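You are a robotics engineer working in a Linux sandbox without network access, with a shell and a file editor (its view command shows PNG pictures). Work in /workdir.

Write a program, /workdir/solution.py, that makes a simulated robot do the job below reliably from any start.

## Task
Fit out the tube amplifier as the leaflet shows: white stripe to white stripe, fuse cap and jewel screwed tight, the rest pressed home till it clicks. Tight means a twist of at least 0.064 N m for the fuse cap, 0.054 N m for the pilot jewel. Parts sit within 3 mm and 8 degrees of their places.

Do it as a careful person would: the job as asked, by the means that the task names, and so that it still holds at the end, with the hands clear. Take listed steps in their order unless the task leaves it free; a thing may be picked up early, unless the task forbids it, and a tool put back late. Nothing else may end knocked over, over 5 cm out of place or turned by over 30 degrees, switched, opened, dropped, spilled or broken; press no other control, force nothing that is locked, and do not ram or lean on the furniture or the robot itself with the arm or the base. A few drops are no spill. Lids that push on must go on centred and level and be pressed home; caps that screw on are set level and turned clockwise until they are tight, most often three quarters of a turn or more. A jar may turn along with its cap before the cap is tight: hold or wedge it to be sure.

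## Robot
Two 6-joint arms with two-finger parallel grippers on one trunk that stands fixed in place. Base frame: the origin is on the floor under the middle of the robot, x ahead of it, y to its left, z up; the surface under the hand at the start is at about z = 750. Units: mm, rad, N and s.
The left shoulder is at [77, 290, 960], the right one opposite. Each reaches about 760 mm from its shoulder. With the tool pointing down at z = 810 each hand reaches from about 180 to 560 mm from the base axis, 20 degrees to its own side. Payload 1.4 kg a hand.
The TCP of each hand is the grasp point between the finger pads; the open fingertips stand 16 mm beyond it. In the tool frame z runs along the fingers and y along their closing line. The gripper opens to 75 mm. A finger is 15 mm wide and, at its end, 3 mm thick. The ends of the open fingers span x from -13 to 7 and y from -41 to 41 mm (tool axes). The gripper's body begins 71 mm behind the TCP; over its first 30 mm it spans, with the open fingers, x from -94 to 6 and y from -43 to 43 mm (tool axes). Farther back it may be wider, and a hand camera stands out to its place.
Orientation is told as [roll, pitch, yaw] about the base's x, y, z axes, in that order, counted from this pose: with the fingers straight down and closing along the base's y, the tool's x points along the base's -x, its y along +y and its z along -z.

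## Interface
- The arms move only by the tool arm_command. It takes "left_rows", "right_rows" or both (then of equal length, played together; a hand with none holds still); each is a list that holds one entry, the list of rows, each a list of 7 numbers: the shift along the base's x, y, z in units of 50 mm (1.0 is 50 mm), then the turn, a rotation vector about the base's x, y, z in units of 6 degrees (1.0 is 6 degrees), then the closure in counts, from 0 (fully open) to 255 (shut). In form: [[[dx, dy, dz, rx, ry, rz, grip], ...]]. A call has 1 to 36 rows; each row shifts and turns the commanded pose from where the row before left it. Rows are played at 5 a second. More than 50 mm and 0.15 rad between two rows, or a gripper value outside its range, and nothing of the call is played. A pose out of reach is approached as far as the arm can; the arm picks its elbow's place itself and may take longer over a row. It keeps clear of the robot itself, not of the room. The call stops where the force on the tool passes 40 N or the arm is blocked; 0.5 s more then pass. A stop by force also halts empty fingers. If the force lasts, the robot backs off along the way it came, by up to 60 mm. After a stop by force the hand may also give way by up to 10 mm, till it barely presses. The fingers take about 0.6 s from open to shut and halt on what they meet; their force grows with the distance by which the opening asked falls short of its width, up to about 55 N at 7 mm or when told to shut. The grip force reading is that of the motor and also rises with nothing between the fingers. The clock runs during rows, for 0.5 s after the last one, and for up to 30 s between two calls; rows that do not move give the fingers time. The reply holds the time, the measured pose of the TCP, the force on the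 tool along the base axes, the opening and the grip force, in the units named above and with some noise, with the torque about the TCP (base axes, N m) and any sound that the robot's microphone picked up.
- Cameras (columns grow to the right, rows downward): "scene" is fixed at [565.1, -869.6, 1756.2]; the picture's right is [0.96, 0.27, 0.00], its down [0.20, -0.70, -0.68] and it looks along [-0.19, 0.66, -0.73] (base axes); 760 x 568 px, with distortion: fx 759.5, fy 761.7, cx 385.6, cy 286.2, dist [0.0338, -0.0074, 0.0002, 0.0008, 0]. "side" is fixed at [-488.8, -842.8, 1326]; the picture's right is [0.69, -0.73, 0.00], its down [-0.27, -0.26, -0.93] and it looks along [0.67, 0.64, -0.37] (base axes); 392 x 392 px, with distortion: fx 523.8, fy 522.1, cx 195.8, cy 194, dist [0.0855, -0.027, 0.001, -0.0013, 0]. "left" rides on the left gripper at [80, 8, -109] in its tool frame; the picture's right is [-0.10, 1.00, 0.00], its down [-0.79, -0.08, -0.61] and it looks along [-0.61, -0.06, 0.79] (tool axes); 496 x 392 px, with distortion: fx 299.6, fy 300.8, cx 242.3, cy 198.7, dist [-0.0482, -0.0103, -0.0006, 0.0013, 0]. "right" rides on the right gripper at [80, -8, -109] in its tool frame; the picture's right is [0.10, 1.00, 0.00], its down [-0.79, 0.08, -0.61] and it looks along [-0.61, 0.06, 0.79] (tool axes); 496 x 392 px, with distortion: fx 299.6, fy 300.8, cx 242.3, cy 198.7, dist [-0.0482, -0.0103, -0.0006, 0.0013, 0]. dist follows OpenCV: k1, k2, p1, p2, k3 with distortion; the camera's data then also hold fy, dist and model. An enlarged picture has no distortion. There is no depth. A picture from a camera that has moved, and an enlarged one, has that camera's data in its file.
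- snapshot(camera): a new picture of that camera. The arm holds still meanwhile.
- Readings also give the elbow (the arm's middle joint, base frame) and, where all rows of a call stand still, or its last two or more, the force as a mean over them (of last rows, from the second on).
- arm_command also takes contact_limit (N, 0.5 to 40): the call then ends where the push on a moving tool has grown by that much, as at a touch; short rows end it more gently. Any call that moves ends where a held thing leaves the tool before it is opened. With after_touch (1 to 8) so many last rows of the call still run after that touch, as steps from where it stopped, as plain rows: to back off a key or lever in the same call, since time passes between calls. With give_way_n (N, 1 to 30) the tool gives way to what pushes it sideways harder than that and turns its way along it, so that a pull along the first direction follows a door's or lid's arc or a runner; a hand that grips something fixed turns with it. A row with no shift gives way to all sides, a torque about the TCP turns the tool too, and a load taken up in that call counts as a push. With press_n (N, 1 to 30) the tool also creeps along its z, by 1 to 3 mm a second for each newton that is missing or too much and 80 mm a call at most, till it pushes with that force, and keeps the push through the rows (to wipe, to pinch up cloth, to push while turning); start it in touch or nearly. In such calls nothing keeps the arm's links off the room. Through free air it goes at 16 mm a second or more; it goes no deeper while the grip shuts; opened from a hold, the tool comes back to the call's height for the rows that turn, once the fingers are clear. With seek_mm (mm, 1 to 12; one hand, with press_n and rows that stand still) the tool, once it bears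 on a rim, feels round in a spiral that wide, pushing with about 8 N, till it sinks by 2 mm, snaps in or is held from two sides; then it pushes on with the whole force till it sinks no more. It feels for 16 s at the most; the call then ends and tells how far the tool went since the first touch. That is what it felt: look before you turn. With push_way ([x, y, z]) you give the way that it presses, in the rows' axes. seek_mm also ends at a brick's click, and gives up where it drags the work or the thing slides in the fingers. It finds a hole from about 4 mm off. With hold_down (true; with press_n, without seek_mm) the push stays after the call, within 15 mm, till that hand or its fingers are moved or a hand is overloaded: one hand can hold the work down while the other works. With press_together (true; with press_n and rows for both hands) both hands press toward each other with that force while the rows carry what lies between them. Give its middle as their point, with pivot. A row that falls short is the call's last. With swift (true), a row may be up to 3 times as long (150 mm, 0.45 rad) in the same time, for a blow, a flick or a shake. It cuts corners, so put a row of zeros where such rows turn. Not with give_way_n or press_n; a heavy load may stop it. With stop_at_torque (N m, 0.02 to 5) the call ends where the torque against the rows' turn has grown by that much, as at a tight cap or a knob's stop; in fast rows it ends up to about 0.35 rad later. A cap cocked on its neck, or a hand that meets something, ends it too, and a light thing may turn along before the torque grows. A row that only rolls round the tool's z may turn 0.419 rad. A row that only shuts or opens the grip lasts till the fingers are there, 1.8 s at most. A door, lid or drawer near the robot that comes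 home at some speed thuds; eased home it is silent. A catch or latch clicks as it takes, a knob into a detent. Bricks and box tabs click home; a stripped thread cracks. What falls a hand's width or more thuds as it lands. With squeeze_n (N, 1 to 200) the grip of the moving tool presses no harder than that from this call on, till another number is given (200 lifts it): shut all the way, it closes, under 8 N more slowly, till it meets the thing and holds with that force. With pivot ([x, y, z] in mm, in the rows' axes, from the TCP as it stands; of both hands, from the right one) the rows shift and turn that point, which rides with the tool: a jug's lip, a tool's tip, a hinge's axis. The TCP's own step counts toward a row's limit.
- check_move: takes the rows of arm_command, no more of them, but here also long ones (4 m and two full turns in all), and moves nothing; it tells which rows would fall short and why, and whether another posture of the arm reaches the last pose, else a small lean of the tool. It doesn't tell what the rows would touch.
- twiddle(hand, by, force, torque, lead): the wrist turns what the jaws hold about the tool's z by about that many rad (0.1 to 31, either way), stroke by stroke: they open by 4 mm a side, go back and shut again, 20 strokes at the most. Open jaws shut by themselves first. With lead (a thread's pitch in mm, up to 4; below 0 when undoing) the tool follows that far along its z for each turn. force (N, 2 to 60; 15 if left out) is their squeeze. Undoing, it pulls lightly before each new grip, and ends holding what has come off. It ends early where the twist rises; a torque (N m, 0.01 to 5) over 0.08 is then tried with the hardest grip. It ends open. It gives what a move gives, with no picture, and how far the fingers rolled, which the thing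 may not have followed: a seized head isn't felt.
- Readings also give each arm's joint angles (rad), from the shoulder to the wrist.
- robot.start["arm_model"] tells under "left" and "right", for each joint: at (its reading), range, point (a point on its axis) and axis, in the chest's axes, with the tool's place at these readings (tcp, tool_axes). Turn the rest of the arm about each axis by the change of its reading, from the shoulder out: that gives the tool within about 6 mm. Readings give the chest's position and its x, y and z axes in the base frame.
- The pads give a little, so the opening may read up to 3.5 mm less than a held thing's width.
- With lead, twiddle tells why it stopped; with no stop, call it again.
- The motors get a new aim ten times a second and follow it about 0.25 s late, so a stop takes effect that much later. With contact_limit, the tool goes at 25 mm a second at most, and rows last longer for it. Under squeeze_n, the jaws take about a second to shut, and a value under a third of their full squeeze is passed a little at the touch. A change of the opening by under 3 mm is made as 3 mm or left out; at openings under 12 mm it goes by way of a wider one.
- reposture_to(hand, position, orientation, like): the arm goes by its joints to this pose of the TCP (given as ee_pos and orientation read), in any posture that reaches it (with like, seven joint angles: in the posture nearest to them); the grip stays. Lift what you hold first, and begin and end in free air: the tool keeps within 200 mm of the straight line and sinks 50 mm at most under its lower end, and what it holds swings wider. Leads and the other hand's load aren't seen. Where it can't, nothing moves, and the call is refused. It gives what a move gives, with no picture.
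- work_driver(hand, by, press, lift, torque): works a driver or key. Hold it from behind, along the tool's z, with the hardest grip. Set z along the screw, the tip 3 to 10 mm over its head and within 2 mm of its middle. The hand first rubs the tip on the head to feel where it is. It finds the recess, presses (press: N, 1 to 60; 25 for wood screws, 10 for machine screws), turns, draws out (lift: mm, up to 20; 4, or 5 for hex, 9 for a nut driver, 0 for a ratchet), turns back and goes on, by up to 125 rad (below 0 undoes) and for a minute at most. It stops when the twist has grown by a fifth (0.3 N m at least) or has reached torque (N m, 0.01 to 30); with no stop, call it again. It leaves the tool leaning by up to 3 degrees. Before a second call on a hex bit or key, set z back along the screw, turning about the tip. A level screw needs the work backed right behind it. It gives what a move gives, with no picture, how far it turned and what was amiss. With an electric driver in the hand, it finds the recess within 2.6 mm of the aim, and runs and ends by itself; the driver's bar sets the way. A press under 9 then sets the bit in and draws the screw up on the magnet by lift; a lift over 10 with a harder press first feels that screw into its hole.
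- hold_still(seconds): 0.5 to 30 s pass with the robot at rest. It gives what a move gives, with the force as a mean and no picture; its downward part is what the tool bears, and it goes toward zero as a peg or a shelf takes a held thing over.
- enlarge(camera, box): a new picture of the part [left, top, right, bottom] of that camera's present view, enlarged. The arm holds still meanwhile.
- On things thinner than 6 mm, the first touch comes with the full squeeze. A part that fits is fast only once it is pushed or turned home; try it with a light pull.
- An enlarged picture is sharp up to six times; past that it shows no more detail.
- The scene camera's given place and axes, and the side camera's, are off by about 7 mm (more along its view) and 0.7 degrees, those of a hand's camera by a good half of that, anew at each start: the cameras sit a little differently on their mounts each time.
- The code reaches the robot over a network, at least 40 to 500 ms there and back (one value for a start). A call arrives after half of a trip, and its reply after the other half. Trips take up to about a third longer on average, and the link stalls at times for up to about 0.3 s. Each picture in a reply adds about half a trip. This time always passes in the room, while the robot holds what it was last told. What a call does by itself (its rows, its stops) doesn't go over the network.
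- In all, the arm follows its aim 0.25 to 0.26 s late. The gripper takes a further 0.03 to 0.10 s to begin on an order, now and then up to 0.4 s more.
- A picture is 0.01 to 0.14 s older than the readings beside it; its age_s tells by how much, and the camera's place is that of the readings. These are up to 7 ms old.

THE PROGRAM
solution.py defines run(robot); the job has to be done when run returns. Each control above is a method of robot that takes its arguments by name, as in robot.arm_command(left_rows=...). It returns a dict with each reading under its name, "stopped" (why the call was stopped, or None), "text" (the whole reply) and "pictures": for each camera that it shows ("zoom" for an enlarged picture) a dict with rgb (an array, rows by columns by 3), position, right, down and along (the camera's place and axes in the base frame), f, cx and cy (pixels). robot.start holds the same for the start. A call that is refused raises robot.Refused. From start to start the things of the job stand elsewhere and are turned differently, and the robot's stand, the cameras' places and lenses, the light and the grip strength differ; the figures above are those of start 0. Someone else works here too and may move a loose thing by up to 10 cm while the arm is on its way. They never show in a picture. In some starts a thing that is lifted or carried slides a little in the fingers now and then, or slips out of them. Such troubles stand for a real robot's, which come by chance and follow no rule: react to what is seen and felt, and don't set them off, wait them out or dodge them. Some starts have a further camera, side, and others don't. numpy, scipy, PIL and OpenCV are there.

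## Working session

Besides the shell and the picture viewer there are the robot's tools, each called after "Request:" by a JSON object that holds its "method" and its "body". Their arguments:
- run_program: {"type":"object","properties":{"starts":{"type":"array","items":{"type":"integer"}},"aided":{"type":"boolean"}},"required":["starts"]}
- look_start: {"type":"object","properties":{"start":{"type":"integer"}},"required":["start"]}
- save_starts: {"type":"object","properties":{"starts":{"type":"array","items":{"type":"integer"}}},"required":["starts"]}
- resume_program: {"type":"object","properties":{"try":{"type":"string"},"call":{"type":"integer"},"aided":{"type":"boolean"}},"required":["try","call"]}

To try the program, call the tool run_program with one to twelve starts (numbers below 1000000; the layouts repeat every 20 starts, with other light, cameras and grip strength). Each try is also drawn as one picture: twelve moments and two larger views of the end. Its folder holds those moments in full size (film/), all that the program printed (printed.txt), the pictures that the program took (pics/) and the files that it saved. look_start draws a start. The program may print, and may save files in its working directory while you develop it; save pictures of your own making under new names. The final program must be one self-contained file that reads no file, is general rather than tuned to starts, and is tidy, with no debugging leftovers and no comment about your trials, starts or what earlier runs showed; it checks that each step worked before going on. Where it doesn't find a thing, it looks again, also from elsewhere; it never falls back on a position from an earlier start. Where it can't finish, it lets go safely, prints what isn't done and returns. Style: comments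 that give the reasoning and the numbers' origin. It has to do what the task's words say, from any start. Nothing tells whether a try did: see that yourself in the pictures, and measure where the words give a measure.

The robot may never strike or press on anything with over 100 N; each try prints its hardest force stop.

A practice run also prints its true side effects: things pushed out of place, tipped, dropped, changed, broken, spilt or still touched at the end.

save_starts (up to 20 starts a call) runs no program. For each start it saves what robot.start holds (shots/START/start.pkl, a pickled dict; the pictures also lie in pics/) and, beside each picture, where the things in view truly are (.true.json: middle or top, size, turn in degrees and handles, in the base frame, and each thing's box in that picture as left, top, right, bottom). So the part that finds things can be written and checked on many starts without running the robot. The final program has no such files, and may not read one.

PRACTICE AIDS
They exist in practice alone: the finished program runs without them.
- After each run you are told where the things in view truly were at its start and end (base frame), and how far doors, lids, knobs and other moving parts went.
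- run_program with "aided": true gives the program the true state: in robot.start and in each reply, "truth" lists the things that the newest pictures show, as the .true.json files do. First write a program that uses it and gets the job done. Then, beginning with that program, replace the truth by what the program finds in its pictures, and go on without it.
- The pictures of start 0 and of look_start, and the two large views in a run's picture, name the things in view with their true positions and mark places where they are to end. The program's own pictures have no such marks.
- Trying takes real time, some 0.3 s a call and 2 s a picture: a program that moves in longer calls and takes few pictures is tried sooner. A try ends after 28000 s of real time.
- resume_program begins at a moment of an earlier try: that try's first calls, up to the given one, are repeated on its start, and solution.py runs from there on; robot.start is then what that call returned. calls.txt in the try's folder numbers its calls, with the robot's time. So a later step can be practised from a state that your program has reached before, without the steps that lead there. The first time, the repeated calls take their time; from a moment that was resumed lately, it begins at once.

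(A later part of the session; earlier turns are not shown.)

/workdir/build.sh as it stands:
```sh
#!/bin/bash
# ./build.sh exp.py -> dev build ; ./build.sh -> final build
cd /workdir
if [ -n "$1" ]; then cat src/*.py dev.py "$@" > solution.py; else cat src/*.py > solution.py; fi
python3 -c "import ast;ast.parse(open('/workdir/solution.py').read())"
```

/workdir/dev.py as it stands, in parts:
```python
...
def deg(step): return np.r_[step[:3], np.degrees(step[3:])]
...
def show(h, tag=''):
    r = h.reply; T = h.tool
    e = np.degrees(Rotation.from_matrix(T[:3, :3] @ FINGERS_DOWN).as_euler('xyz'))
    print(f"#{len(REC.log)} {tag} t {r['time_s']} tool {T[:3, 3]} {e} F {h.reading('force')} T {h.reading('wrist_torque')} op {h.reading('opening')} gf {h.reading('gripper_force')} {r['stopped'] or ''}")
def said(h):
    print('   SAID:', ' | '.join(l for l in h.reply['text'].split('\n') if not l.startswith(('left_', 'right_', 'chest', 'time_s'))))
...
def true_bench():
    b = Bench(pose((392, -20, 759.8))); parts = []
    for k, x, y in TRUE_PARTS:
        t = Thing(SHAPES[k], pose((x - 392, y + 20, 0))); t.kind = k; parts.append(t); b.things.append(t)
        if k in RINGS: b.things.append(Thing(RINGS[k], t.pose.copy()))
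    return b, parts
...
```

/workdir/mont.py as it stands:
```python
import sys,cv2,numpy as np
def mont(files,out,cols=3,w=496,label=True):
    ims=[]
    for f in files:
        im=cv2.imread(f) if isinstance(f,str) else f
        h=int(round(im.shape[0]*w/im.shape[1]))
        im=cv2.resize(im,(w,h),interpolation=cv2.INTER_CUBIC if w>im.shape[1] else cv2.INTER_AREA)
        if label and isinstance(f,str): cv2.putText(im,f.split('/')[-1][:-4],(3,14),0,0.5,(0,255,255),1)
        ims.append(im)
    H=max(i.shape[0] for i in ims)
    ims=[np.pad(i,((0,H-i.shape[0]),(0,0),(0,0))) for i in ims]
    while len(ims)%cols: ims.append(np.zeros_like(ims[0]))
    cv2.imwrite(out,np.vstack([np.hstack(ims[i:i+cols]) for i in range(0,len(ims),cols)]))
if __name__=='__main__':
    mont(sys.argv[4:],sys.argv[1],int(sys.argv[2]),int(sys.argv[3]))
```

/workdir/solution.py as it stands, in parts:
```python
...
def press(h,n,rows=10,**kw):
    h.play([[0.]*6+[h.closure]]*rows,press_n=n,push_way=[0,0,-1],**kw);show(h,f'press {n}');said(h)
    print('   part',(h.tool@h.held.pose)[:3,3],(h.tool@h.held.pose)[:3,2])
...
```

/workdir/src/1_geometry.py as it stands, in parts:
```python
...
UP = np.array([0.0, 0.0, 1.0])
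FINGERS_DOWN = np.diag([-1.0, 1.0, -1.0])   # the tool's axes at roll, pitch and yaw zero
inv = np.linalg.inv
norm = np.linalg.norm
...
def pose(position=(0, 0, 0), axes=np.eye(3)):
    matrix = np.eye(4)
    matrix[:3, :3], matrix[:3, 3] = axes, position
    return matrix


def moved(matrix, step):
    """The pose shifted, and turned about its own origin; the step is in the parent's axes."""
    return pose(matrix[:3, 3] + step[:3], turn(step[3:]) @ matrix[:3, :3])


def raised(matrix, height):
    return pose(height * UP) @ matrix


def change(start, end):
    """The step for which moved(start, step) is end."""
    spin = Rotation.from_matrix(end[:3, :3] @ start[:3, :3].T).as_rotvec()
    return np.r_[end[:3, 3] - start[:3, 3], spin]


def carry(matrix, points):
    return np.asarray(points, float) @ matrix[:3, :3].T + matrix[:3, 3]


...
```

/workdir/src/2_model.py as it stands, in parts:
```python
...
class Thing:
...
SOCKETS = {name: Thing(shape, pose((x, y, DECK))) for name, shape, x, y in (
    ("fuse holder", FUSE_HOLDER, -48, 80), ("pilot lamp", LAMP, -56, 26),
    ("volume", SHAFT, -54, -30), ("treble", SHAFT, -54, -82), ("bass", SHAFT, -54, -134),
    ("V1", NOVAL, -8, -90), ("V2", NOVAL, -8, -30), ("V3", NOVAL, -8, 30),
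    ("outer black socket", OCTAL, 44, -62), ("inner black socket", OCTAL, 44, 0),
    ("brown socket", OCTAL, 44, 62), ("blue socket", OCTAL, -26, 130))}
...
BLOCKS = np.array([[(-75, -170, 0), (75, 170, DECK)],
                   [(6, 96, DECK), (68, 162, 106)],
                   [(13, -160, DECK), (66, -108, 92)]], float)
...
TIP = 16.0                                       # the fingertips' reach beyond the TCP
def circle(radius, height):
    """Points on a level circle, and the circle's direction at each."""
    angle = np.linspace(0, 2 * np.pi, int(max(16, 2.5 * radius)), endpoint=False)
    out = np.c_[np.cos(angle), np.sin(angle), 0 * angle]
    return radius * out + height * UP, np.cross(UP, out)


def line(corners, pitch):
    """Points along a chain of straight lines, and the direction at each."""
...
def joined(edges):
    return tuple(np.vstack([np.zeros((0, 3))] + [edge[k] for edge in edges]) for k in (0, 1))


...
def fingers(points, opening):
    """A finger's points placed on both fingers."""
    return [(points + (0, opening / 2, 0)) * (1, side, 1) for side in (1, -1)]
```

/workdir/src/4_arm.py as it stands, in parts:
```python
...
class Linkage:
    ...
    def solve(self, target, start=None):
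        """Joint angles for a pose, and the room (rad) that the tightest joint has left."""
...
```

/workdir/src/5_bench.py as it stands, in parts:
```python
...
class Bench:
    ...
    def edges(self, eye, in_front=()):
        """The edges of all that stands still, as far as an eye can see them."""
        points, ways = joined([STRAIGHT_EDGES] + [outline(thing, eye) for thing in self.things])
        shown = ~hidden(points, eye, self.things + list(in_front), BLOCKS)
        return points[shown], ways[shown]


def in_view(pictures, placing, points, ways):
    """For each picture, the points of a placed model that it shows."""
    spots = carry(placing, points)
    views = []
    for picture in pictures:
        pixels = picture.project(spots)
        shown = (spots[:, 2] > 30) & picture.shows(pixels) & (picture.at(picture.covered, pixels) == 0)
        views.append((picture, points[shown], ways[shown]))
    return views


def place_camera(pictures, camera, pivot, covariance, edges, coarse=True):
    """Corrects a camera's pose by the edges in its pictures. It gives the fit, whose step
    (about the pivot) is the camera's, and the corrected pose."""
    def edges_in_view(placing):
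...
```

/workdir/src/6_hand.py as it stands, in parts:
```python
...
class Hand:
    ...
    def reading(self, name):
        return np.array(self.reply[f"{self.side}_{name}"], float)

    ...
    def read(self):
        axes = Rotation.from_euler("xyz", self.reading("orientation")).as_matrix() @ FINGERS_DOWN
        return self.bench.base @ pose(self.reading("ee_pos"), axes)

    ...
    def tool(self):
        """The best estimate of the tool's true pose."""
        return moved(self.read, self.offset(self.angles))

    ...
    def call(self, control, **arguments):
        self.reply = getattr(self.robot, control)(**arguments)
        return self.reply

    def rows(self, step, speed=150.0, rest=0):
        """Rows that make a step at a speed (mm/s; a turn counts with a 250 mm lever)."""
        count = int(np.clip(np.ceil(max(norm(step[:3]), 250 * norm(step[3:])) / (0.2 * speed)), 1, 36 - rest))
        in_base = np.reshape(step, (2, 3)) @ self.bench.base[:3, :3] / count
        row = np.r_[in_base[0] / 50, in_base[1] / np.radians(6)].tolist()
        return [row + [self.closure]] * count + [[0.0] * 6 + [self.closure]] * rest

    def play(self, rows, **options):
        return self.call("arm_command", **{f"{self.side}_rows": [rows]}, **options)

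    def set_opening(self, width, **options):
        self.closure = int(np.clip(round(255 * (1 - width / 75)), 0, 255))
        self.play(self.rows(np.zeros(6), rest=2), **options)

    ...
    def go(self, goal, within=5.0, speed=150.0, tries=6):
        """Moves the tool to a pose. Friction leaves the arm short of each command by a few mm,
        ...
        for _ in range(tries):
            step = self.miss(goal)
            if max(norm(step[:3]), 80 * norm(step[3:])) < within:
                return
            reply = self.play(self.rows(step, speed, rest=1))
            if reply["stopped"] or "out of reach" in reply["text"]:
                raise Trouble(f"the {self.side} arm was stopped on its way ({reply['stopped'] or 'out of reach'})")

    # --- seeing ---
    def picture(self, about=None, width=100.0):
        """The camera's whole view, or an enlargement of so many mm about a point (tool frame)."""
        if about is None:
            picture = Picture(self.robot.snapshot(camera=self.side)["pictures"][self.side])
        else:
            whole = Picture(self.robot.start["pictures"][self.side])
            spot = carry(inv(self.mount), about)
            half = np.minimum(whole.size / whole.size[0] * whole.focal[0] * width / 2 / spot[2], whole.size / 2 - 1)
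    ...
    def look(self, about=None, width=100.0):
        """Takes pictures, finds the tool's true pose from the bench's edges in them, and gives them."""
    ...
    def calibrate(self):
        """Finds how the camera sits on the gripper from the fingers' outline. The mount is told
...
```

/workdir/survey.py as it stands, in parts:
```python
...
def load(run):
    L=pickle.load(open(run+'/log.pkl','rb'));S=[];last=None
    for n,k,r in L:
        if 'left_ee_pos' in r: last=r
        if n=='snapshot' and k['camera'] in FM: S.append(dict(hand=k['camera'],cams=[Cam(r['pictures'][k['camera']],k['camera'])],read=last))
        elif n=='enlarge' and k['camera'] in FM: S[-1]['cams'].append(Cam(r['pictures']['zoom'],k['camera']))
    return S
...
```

View /workdir/tmp/a.png

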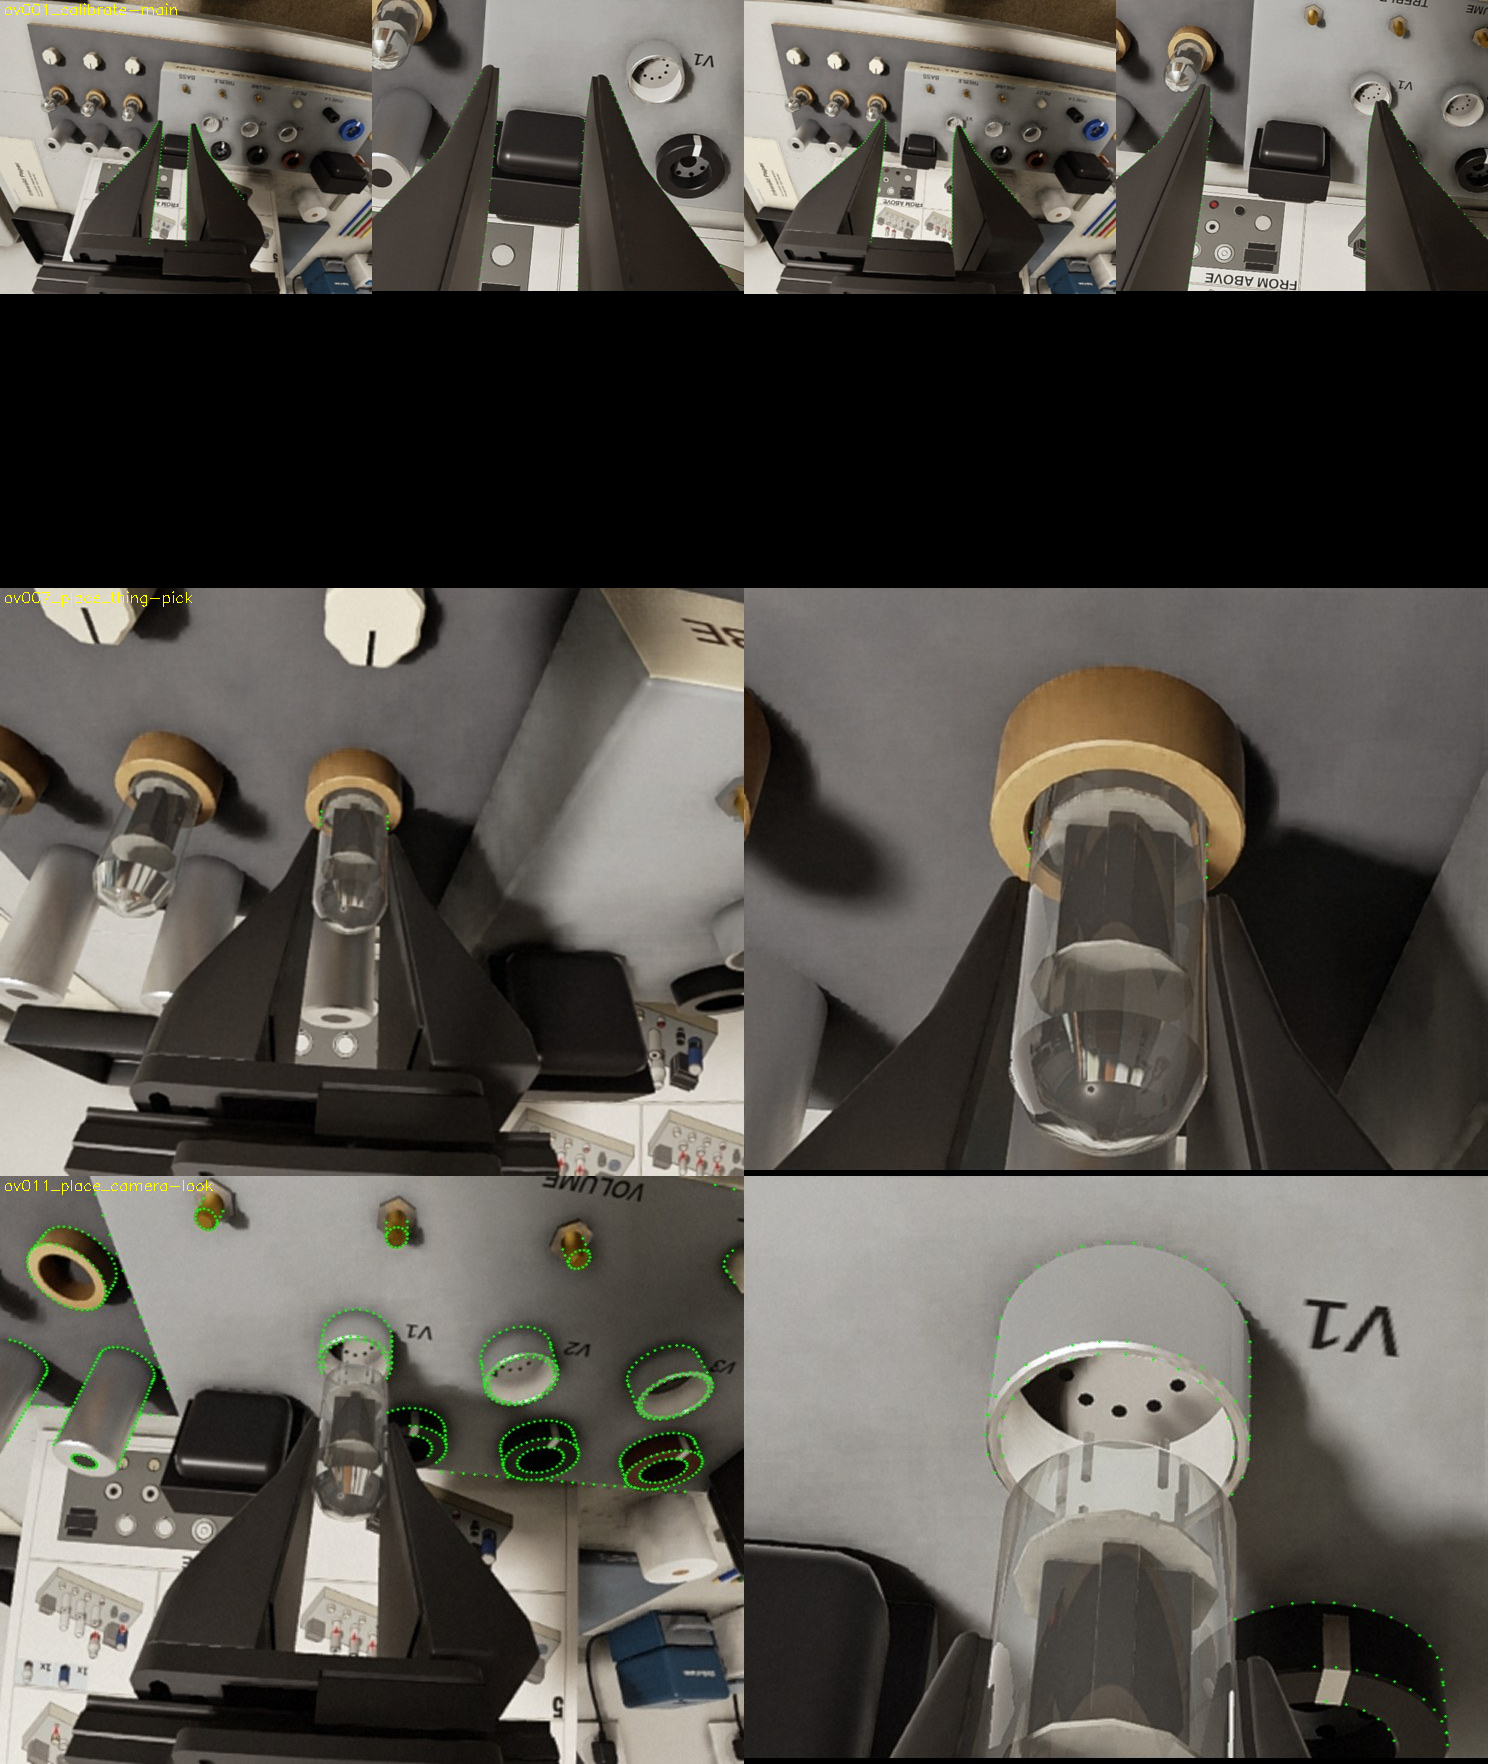

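```bash
cd /workdir; python3 mont.py tmp/a.png 3 496 runs/005_start10/pics/0{70,71,72,77,78,79}_zoom.png
```

```text
(no output)
```

View /workdir/tmp/a.png

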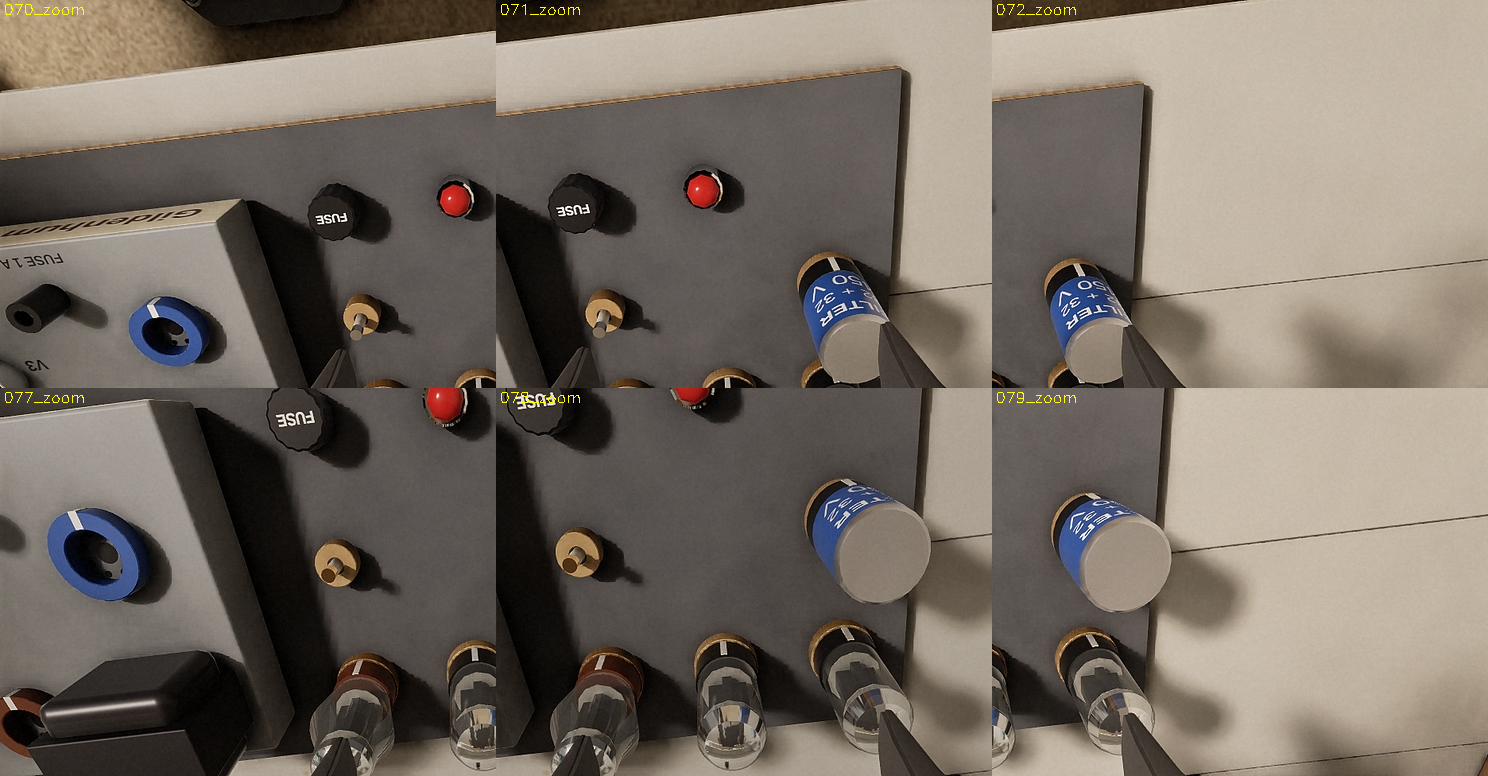

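```bash
cd /workdir
python3 - <<'E'
s=open('/workdir/src/2_model.py').read()
s+='''

def gripper(opening):
    """Points on the surface of the gripper and its camera, in the tool frame."""
    levels = np.arange(TIP, -59, -4)
    far = np.interp(-levels, (-16, 0, 22, 35, 58), (-5, -20, -40, -58, -86))
    thick = np.interp(-levels, (-16, 8, 25, 58), (3, 7.4, 13.4, 29))
    finger = joined([line([(6, 0, z), (6, y, z), (x, 2, z), (6, 0, z)], 5) for x, y, z in zip(far, thick, levels)])[0]
    wide = max(43, opening / 2 + 29)
    body = [line([(6, wide, z), (-94, wide, z), (-94, -wide, z), (6, -wide, z), (6, wide, z)], 10)[0]
            for z in (-60, -80, -100)]
    camera = np.array(np.meshgrid(*[(-25, -8, 8, 25)] * 3)).reshape(3, -1).T + (80, 0, -115)
    return np.vstack([*fingers(finger, opening), *body, camera])


def surface(thing):
    return carry(thing.pose, np.vstack([circle(radius, height)[0] for radius, foot, top in thing.shape.drums
                                        for height in np.linspace(foot, top, 2 + int((top - foot) / 15))]))
'''
open('/workdir/src/2_model.py','w').write(s)
s=open('/workdir/src/5_bench.py').read()
s=s.replace('''        return points[shown], ways[shown]


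def in_view''','''        return points[shown], ways[shown]

    def clearance(self, points, ignore=()):
        """How near the points come to anything on the bench."""
        gaps = [points[:, 2].min()]
        for low, high in BLOCKS:
            gaps.append(norm(np.maximum(np.maximum(low - points, points - high), 0), axis=1).min())
        for thing in self.things:
            if thing not in ignore:
                local = carry(inv(thing.pose), points)
                out = np.hypot(local[:, 0], local[:, 1])
                gaps += [np.hypot(np.maximum(out - radius, 0), np.maximum(local[:, 2] - top, 0)).min()
                         for radius, _, top in thing.shape.drums]
        return min(gaps)


def in_view''')
open('/workdir/src/5_bench.py','w').write(s)
E
cat > off2.py <<'E'
import glob
exec(''.join(open(f).read() for f in sorted(glob.glob('src/*.py'))));exec(open('dev.py').read())
class R: pass
r=R();r.start=pickle.load(open('shots/10/start.pkl','rb'))
b,parts=true_bench();H={s:Hand(r,b,s) for s in('left','right')}
def attitude(tilt,yaw): return Rotation.from_euler('xyz',[0,-tilt,yaw],degrees=True).as_matrix()@FINGERS_DOWN
def grasp(p,tilt,yaw):
    A=attitude(tilt,yaw);g=pose((0,0,0),A)@pose((0,0,-8));low=carry(g,[(6,0,16),(-5,0,16)])[:,2].min();return pose(p-low*UP)@g
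TIPS={'fuse':24,'fuse cap':7,'jewel':4,'knob':4,'preamp tube':28,'shield':36,'power tube':55,'rectifier':55,'filter can':52}
J=[(0,'fuse holder',2),(1,'fuse holder',12),(2,'pilot lamp',0),(3,'volume',2),(4,'treble',2),(5,'bass',2),(6,'V3',2.7),(7,'V2',2.7),(8,'V1',2.7),(9,'V3',0),(10,'V2',0),(11,'V1',0),(12,'outer black socket',0),(13,'inner black socket',0),(14,'blue socket',0),(15,'brown socket',0)]
for i,sn,seat in J:
    p=parts[i];h=H['left' if p.pose[1,3]>0 else 'right'];s=SOCKETS[sn];print(p.kind,sn)
    pts=gripper(2*p.shape.radius+16)
    for tilt in ((0,) if i in(1,2) else (10,20,30)):
        out=[]
        for yaw in ((-120,-90,-60,-30,0,30,60,90) if i in (1,2) else (-45,-30,-15,0,15,30,45)):
            g=grasp(p.pose[:3,3]+TIPS[p.kind]*UP,tilt,yaw);q=grasp(s.pose[:3,3]+(seat+TIPS[p.kind])*UP,tilt,yaw)
            top=max(125,q[2,3]+30) if i<12 else q[2,3]-45+130
            room=min(h.linkage.solve(x)[1] for x in (g,q,pose((0,0,top-g[2,3]))@g,pose((0,0,top-q[2,3]))@q))
            out.append(f'{yaw:4d}:{room:5.2f} {b.clearance(carry(g,pts),[p]):2.0f} {b.clearance(carry(q,pts),[p]):2.0f}')
        print('  ',tilt,'|'.join(out))
    p.pose=raised(s.pose,seat)
E
time python3 off2.py
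```

```text
fuse fuse holder
   10  -45: 0.66  0  6| -30: 0.66  0  6| -15: 0.65  0  6|   0: 0.63  0  6|  15: 0.59  0  6|  30: 0.55  0  6|  45: 0.51  7  6
   20  -45: 0.89 10  6| -30: 0.88  5  6| -15: 0.87  3  6|   0: 0.81  7  6|  15: 0.72  3  6|  30: 0.62  5  6|  45: 0.50  5  6
   30  -45: 0.72 11  6| -30: 0.69 11  6| -15: 0.68 11  6|   0: 0.70 11  6|  15: 0.75 11  6|  30: 0.67  8  6|  45: 0.43  4  6
fuse cap fuse holder
   0 -120: 0.49  2 13| -90: 0.45  5 13| -60: 0.42  0 13| -30: 0.42  0 13|   0: 0.44  4  7|  30: 0.47  5 11|  60: 0.43  7 11|  90:-0.12  7 13
jewel pilot lamp
   0 -120: 0.28  4  4| -90: 0.36  4  4| -60: 0.33  4  4| -30: 0.33  4  4|   0: 0.37  0  4|  30: 0.42  0  4|  60: 0.30  0  4|  90:-0.25  0  4
knob volume
   10  -45: 0.50  4  6| -30: 0.54  4  6| -15: 0.58  4  6|   0: 0.62  4  6|  15: 0.64  4  6|  30: 0.66  4  6|  45: 0.66  4  6
   20  -45: 0.49  4  6| -30: 0.60  4  6| -15: 0.58  4  6|   0: 0.56  4  6|  15: 0.56  4  6|  30: 0.57  4  6|  45: 0.59  4  6
   30  -45: 0.40  4  6| -30: 0.49  4  6| -15: 0.43  4  6|   0: 0.39  4  6|  15: 0.37  4  6|  30: 0.39  4  6|  45: 0.44  4  6
knob treble
   10  -45: 0.57  4  6| -30: 0.61  4  6| -15: 0.65  4  6|   0: 0.68  4  6|  15: 0.70  4  6|  30: 0.71  4  6|  45: 0.71  4  6
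   20  -45: 0.58  4  6| -30: 0.55  4  6| -15: 0.53  4  6|   0: 0.53  4  6|  15: 0.53  4  6|  30: 0.55  4  6|  45: 0.58  4  6
   30  -45: 0.47  4  6| -30: 0.40  4  6| -15: 0.36  4  6|   0: 0.34  4  6|  15: 0.36  4  6|  30: 0.40  4  6|  45: 0.46  4  6
knob bass
   10  -45: 0.62  4  6| -30: 0.66  4  6| -15: 0.69  4  6|   0: 0.72  4  6|  15: 0.73  4  6|  30: 0.72  4  6|  45: 0.69  4  6
   20  -45: 0.58  4  6| -30: 0.56  4  6| -15: 0.55  4  6|   0: 0.56  4  6|  15: 0.57  4  6|  30: 0.60  4  6|  45: 0.64  4  6
   30  -45: 0.44  4  6| -30: 0.39  4  6| -15: 0.37  4  6|   0: 0.38  4  6|  15: 0.42  4  6|  30: 0.48  4  6|  45: 0.57  4  6
preamp tube V3
   10  -45: 0.32 14 18| -30: 0.36 11 18| -15: 0.40 16 18|   0: 0.44 16 18|  15: 0.46 16 18|  30: 0.48 10 18|  45: 0.48  4 18
   20  -45: 0.30  6 18| -30: 0.43 12 18| -15: 0.55 16 18|   0: 0.65 16 18|  15: 0.73 16 18|  30: 0.77 16 18|  45: 0.79 14 18
   30  -45: 0.26  4 18| -30: 0.48 15 18| -15: 0.69 16 18|   0: 0.67 16 18|  15: 0.66 16 18|  30: 0.68 16 18|  45: 0.73 16 18
preamp tube V2
   10  -45: 0.44 15 18| -30: 0.49 15 18| -15: 0.52 16 18|   0: 0.56 16 18|  15: 0.58 16 18|  30: 0.59 15 18|  45: 0.59 15 17
   20  -45: 0.45 16 18| -30: 0.57 16 18| -15: 0.68 16 18|   0: 0.77 16 18|  15: 0.83 16 18|  30: 0.86 16 18|  45: 0.82 16 18
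   30  -45: 0.45 16 15| -30: 0.65 16 14| -15: 0.65 16 17|   0: 0.63 16 18|  15: 0.64 16 18|  30: 0.69 16 18|  45: 0.76 16 18
preamp tube V1
   10  -45: 0.53 15 18| -30: 0.57 15 17| -15: 0.61 16 12|   0: 0.64 16  6|  15: 0.65 16  3|  30: 0.66 15  4|  45: 0.64 15  4
   20  -45: 0.57 16 18| -30: 0.68 16 18| -15: 0.78 16 15|   0: 0.85 16 10|  15: 0.87 16  5|  30: 0.84 16  5|  45: 0.76 16  5
   30  -45: 0.60 16 15| -30: 0.68 16 14| -15: 0.65 16 17|   0: 0.66 16 12|  15: 0.69 16  7|  30: 0.76 16  5|  45: 0.84 16  5
shield V3
   10  -45: 0.31 14 12| -30: 0.35 13 12| -15: 0.39 10 12|   0: 0.43 11 12|  15: 0.45 15 12|  30: 0.47 16 12|  45: 0.47 11 12
   20  -45: 0.29  3 12| -30: 0.42  6 12| -15: 0.54  7 12|   0: 0.64 10 12|  15: 0.72 14 12|  30: 0.76 14 12|  45: 0.78 16 12
   30  -45: 0.25  1 12| -30: 0.47  0 12| -15: 0.68  2 12|   0: 0.85  8 12|  15: 0.95 13 12|  30: 0.97 11 12|  45: 0.99 13 12
shield V2
   10  -45: 0.43 14 12| -30: 0.48 16 12| -15: 0.51 18 12|   0: 0.55 17 12|  15: 0.57 15 12|  30: 0.58 17 12|  45: 0.56 22 12
   20  -45: 0.44 19 12| -30: 0.56 18 12| -15: 0.67 20 12|   0: 0.76 17 12|  15: 0.82 14 12|  30: 0.81 14 12|  45: 0.74 18 12
   30  -45: 0.44 22 12| -30: 0.64 20  9| -15: 0.82 20 11|   0: 0.92 18 12|  15: 0.94 13 12|  30: 0.98 11 12|  45: 0.92 13 12
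shield V1
   10  -45: 0.52 36 12| -30: 0.56 36 12| -15: 0.60 36 12|   0: 0.60 36  9|  15: 0.59 36  5|  30: 0.56 36  1|  45: 0.53 36  2
   20  -45: 0.56 36 12| -30: 0.67 36 12| -15: 0.76 36 12|   0: 0.84 36 12|  15: 0.83 36  6|  30: 0.77 36  2|  45: 0.68 36  2
   30  -45: 0.59 36 12| -30: 0.77 36  9| -15: 0.93 36 11|   0: 0.95 36 12|  15: 0.92 36  8|  30: 0.90 36  3|  45: 0.82 36  2
power tube outer black socket
   10  -45:-1.00  2 16| -30:-1.00  6 19| -15:-1.00  7 22|   0:-1.00  5 21|  15:-1.00  3 21|  30:-1.00  5 20|  45:-1.00  8 18
   20  -45:-1.00  7 16| -30:-1.00  8 18| -15:-1.00  8 22|   0:-1.00  7 21|  15:-1.00  1 21|  30:-1.00  0 19|  45:-1.00  5 18
   30  -45: 0.57  6 16| -30: 0.54  3 17| -15: 0.42  7 21|   0: 0.17  9 21|  15:-1.00  1 22|  30:-1.00  0 18|  45:-1.00  0 18
power tube inner black socket
   10  -45:-1.00 23  8| -30:-1.00 30 11| -15:-1.00 37 14|   0:-1.00 45 11|  15:-1.00 37  9|  30:-1.00 30 12|  45:-1.00 23 17
   20  -45: 0.34 19 13| -30: 0.33 26 13| -15: 0.28 33 15|   0: 0.19 41 13|  15: 0.03 33  8|  30:-1.00 26  8|  45:-1.00 19 12
   30  -45: 0.61 14 17| -30: 0.70 21 16| -15: 0.63 28 17|   0: 0.50 35 14|  15: 0.30 28  7|  30: 0.02 21  3|  45:-1.00 14  6
filter can blue socket
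   10  -45: 0.38 43  6| -30: 0.40 43  9| -15: 0.40 43 14|   0: 0.38 43 20|  15: 0.35 43 14|  30: 0.31 43  9|  45: 0.27 43  6
   20  -45: 0.51 43  7| -30: 0.58 43 11| -15: 0.62 43 16|   0: 0.57 43 23|  15: 0.50 43 16|  30: 0.41 43 11|  45: 0.30 43  7
   30  -45: 0.64 43  8| -30: 0.72 43 12| -15: 0.67 43 18|   0: 0.65 43 25|  15: 0.65 43 18|  30: 0.49 43 12|  45: 0.32 43  8
rectifier brown socket
   10  -45: 0.12  4  5| -30: 0.12 10  4| -15: 0.11 11  3|   0: 0.09  7  3|  15: 0.06  6  3|  30: 0.02  9  5|  45:-0.02 17  7
   20  -45: 0.47 13  8| -30: 0.48 13  4| -15: 0.45 12  3|   0: 0.39  6  3|  15: 0.30  3  3|  30: 0.17  0  5|  45: 0.03  0  8
   30  -45: 0.74 19  8| -30: 0.78 18  4| -15: 0.74 13  3|   0: 0.64  4  3|  15: 0.50  0  3|  30: 0.30  0  1|  45: 0.06  0  5
real	0m2.324s
user	0m2.447s
sys	0m0.032s
```

```bash
cd /workdir; python3 - <<'E'
s=open('/workdir/src/5_bench.py').read()
s=s.replace('''    def clearance(self, points, ignore=()):
        """How near the points come to anything on the bench."""''','''    def gaps(self, points, ignore=()):
        """How near the points come to each solid on the bench."""''').replace("return min(gaps)","return np.array(gaps)")
open('/workdir/src/5_bench.py','w').write(s)
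s=open('/workdir/src/6_hand.py').read()
s=s.replace('''    # --- seeing ---''','''    def travel(self, goal):
        """Up, across and down to a pose, just high enough to keep clear of all things."""
        points = np.vstack([gripper(self.reading("opening"))] + ([surface(self.held)] if self.held else []))
        start = self.tool
        height = max(start[2, 3], goal[2, 3])
        while True:
            up, over = raised(start, height - start[2, 3]), raised(goal, height - goal[2, 3])
            step = change(up, over)
            shares = np.linspace(0, 1, 3 + int(norm(step[:3]) / 20 + norm(step[3:]) / 0.15))
            if all(self.bench.gaps(carry(moved(up, share * step), points)).min() > 18 for share in shares):
                break
            height += 8
        self.go(up, 6, tries=2)
        self.go(over, 8, speed=200, tries=2)

    # --- seeing ---''')
open('/workdir/src/6_hand.py','w').write(s)
E
cat > exp.py <<'E'
def attitude(tilt,yaw): return Rotation.from_euler('xyz',[0,-tilt,yaw],degrees=True).as_matrix()@FINGERS_DOWN
def grasp(p,tilt,yaw):
    A=attitude(tilt,yaw);g=pose((0,0,0),A)@pose((0,0,-8));low=carry(g,[(6,0,16),(-5,0,16)])[:,2].min();return pose(p-low*UP)@g
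TIPS={'fuse':24,'fuse cap':7,'jewel':4,'knob':4,'preamp tube':28,'shield':36,'power tube':55,'rectifier':55,'filter can':52}
SQ={'fuse':12,'fuse cap':20,'jewel':20,'knob':40,'preamp tube':30,'shield':30,'power tube':40,'rectifier':40,'filter can':40}
J=[(0,'fuse holder',2),(1,'fuse holder',12),(2,'pilot lamp',0),(3,'volume',2),(4,'treble',2),(5,'bass',2),(6,'V3',2.7),(7,'V2',2.7),(8,'V1',2.7),(9,'V3',0),(10,'V2',0),(11,'V1',0),(12,'outer black socket',0),(13,'inner black socket',0),(14,'blue socket',0),(15,'brown socket',0)]
def choose(h,p,s,seat):
    b=h.bench;pts=gripper(2*p.shape.radius+16);best=None;scr=p.kind in('fuse cap','jewel')
    for tilt in ((0,) if scr else (10,15,20,25,30,35)):
        for yaw in range(-90,61,15):
            g=grasp(p.pose[:3,3]+TIPS[p.kind]*UP,tilt,yaw);q=grasp(s.pose[:3,3]+(seat+TIPS[p.kind])*UP,tilt,yaw)
            top=max(125,q[2,3]+30) if p.shape.height<70 else q[2,3]-45+130
            cost=sum(np.exp(-b.gaps(carry(x,pts),[p])/3).sum() for x in (g,q))*10+abs(tilt-18)*.02+abs(yaw)*.006
            if best and cost>best[0]: continue
            room=min(h.linkage.solve(x)[1] for x in (g,q,pose((0,0,top-g[2,3]))@g,pose((0,0,top-q[2,3]))@q))
            cost+=20*max(0,.3-room)
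            if best is None or cost<best[0]: best=(cost,tilt,yaw,g)
    print('CHOSE',p.kind,best[:3]);return best[3]
def pick(h,part,g):
    b=h.bench;mid=part.pose[:3,3]+part.shape.height/2*UP;W=part.shape.height*.8+40
    h.set_opening(2*part.shape.radius+16)
    above=raised(g,part.shape.height-TIPS[part.kind]+12)
    h.travel(raised(above,15));h.look()
    h.go(above,2);pics=h.look(mid,W);show(h,'hover')
    h.go(above,1.5)
    h.go(g,1.2,speed=60);show(h,'down');h.look(mid,W);print('miss',deg(change(h.tool,g)))
    h.go(g,1.2,speed=60)
    h.set_opening(0,squeeze_n=SQ[part.kind]);show(h,'shut')
    pics=h.look(mid,W)
    b.things.remove(part);h.held=Thing(part.shape,inv(h.tool)@part.pose);print('in hand',h.held.pose[:3,3])
    h.play(h.rows(np.r_[0,0,35,0,0,0],40,1));show(h,'lifted');said(h)
    h.look((h.tool@h.held.pose)[:3,3]+part.shape.height/2*UP,W)
def hover(h,sock,z):
    g=pose(sock.pose[:3,3]+z*UP)@inv(h.held.pose);c=sock.pose[:3,3]+z*UP
    h.travel(raised(g,15));h.look()
    h.go(raised(g,8),1.5)
    for i in range(2):
        h.look(c,70);print('miss',deg(change(h.tool,g)))
        h.go(g,.7,speed=40,tries=4)
    h.look(c,70);print('miss',deg(change(h.tool,g)))
def press(h,n,rows=8,**kw):
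    h.play([[0.]*6+[h.closure]]*rows,press_n=n,push_way=[0,0,-1],**kw);show(h,f'press {n}');said(h)
    print('   part',(h.tool@h.held.pose)[:3,3],(h.tool@h.held.pose)[:3,2])
def job(h,p,s,seat):
    print('=====',p.kind);h.play(h.rows(np.zeros(6)))
    pick(h,p,choose(h,p,s,seat));k=p.kind
    hover(h,s,{'fuse cap':38,'shield':64}.get(k,s.shape.height+4));c=s.pose[:3,3]+12*UP
    def lk(): h.look(c,80);print('   part',(h.tool@h.held.pose)[:3,3],(h.tool@h.held.pose)[:3,2])
    if k in('fuse cap','jewel'):
        press(h,3,15);lk()
        for i in range(2):
            h.call('twiddle',hand=h.side,by=12,force=15,torque=.09,lead=1.0);show(h,'twiddle');said(h);lk()
    else:
        for n in (3,6,10,15,20,25,30):
            press(h,n,15 if n==3 else 6)
            if n==3: lk()
            if 'heard' in h.reply['text'] or (k=='fuse' and n>=10): break
        lk();press(h,1,8)
    h.set_opening(2*p.shape.radius+14);show(h,'open');h.held=None
    p.pose=raised(s.pose,seat);h.bench.things.append(p)
    h.play(h.rows(np.r_[0,0,p.shape.height-TIPS[k]+20,0,0,0],60,1));h.look(c+p.shape.height/3*UP,p.shape.height+40)
PARK={'left':pose((-92,350,220),attitude(15,0)),'right':pose((-92,-310,220),attitude(15,0))}
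def main(robot):
    b,parts=true_bench();L,R=Hand(robot,b,'left'),Hand(robot,b,'right')
    for h in (L,R): h.play(h.rows(np.zeros(6)));h.calibrate();h.look();h.go(PARK[h.side],20);h.look()
    last=None
    for i,sn,seat in J:
        if i not in (0,1,2,3,6,9,12,14,15): continue
        p=parts[i];h=L if p.pose[1,3]>0 else R
        if last and last is not h: last.travel(PARK[last.side])
        last=h
        try: job(h,p,SOCKETS[sn],seat)
        except Trouble as e:
            print('TROUBLE',e);said(h);return
    last.travel(PARK[last.side])
E
./build.sh exp.py
```

```text
(no output)
```

Request:
{"method": "run_program", "body": {"starts": [10]}}

```text
start 10: the program ran to its end; ended at 439 s after 210 calls; force stops 0; side effects: none; picture: runs/009_start10/film.png
truly, at the start (base frame, mm): mains fuse middle [388.0, 195.0, 776.0], turned -90.0 degrees; fuse cap middle [328.0, 195.0, 770.0], turned -90.0 degrees; pilot jewel middle [328.0, 257.0, 770.0], turned -90.0 degrees; amplifier knob middle [328.0, -235.0, 768.0], turned -90.0 degrees; amplifier knob middle [328.0, -297.0, 768.0], turned -90.0 degrees; amplifier knob middle [328.0, -359.0, 768.0], turned -90.0 degrees; preamp tube middle [392.0, -235.0, 788.0], turned -90.0 degrees; preamp tube middle [392.0, -297.0, 788.0], turned -90.0 degrees; preamp tube middle [392.0, -359.0, 788.0], turned -90.0 degrees; tube shield middle [456.0, -235.0, 791.0], turned -90.0 degrees; tube shield middle [456.0, -297.0, 791.0], turned -90.0 degrees; tube shield middle [456.0, -359.0, 791.0], turned -90.0 degrees; rectifier tube middle [454.0, 195.0, 810.0], turned -90.0 degrees; power tube middle [454.0, 257.0, 806.0], turned -90.0 degrees; power tube middle [454.0, 319.0, 806.0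], turned -90.0 degrees; filter can middle [388.0, 319.0, 800.0], turned -90.0 degrees
truly, at the end (base frame, mm): fuse cap middle [344.0, 60.0, 834.0], turned 58.0 degrees; pilot jewel middle [336.0, 6.0, 817.0], turned -150.0 degrees; amplifier knob middle [328.0, -235.0, 768.0], turned -90.0 degrees; amplifier knob middle [328.0, -297.0, 768.0], turned -90.0 degrees; amplifier knob middle [328.0, -359.0, 768.0], turned -90.0 degrees; preamp tube middle [392.0, -235.0, 788.0], turned -90.0 degrees; preamp tube middle [392.0, -297.0, 788.0], turned -90.0 degrees; preamp tube middle [392.0, -359.0, 788.0], turned -90.0 degrees; tube shield middle [456.0, -235.0, 791.0], turned -90.0 degrees; tube shield middle [456.0, -297.0, 791.0], turned -90.0 degrees; tube shield middle [456.0, -359.0, 791.0], turned -90.0 degrees; rectifier tube middle [454.0, 195.0, 810.0], turned -90.0 degrees; power tube middle [454.0, 257.0, 806.0], turned -90.0 degrees; power tube middle [454.0, 319.0, 806.0], turned -90.0 degrees; filter can middle [388.0, 319.0, 800.0], turned -90.0 degrees; amplifier chassis middle [392.0, -20.0, 811.0], turned -90.0 degrees
02 0.04] op 32.3 gf 0.0 
   fit ov044 #208 place_camera/look step [0.57 0.45 0.44 0.06 0.43 0.01] sd [0.06 0.06 0.08 0.06 0.06 0.03] share 0.85 n 606 0.3s
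Traceback (most recent call last):
  File "solution.py", line 728, in run
    try: main(REC)
         ~~~~^^^^^
  File "solution.py", line 800, in main
    if last and last is not h: last.travel(PARK[last.side])
                               ~~~~~~~~~~~^^^^^^^^^^^^^^^^^
  File "solution.py", line 617, in travel
    self.go(over, 8, speed=200, tries=2)
    ~~~~~~~^^^^^^^^^^^^^^^^^^^^^^^^^^^^^
  File "solution.py", line 600, in go
    reply = self.play(self.rows(step, speed, rest=1))
  File "solution.py", line 582, in play
    return self.call("arm_command", **{f"{self.side}_rows": [rows]}, **options)
           ~~~~~~~~~^^^^^^^^^^^^^^^^^^^^^^^^^^^^^^^^^^^^^^^^^^^^^^^^^^^^^^^^^^^
  File "solution.py", line 571, in call
    self.reply = getattr(self.robot, control)(**arguments)
                 ~~~~~~~~~~~~~~~~~~~~~~~~~~~~^^^^^^^^^^^^^
  File "solution.py", line 678, in f
    r = getattr(s.robot, name)(**kw)
Refused: row 1 steps farther than a row can; nothing moved
Traceback (most recent call last):
  File "solution.py", line 728, in run
    try: main(REC)
         ~~~~^^^^^
  File "solution.py", line 800, in main
    if last and last is not h: last.travel(PARK[last.side])
                               ~~~~~~~~~~~^^^^^^^^^^^^^^^^^
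  File "solution.py", line 617, in travel
    self.go(over, 8, speed=200, tries=2)
    ~~~~~~~^^^^^^^^^^^^^^^^^^^^^^^^^^^^^
  File "solution.py", line 600, in go
    reply = self.play(self.rows(step, speed, rest=1))
  File "solution.py", line 582, in play
    return self.call("arm_command", **{f"{self.side}_rows": [rows]}, **options)
           ~~~~~~~~~^^^^^^^^^^^^^^^^^^^^^^^^^^^^^^^^^^^^^^^^^^^^^^^^^^^^^^^^^^^
  File "solution.py", line 571, in call
    self.reply = getattr(self.robot, control)(**arguments)
                 ~~~~~~~~~~~~~~~~~~~~~~~~~~~~^^^^^^^^^^^^^
  File "solution.py", line 678, in f
    r = getattr(s.robot, name)(**kw)
Refused: row 1 steps farther than a row can; nothing moved
```

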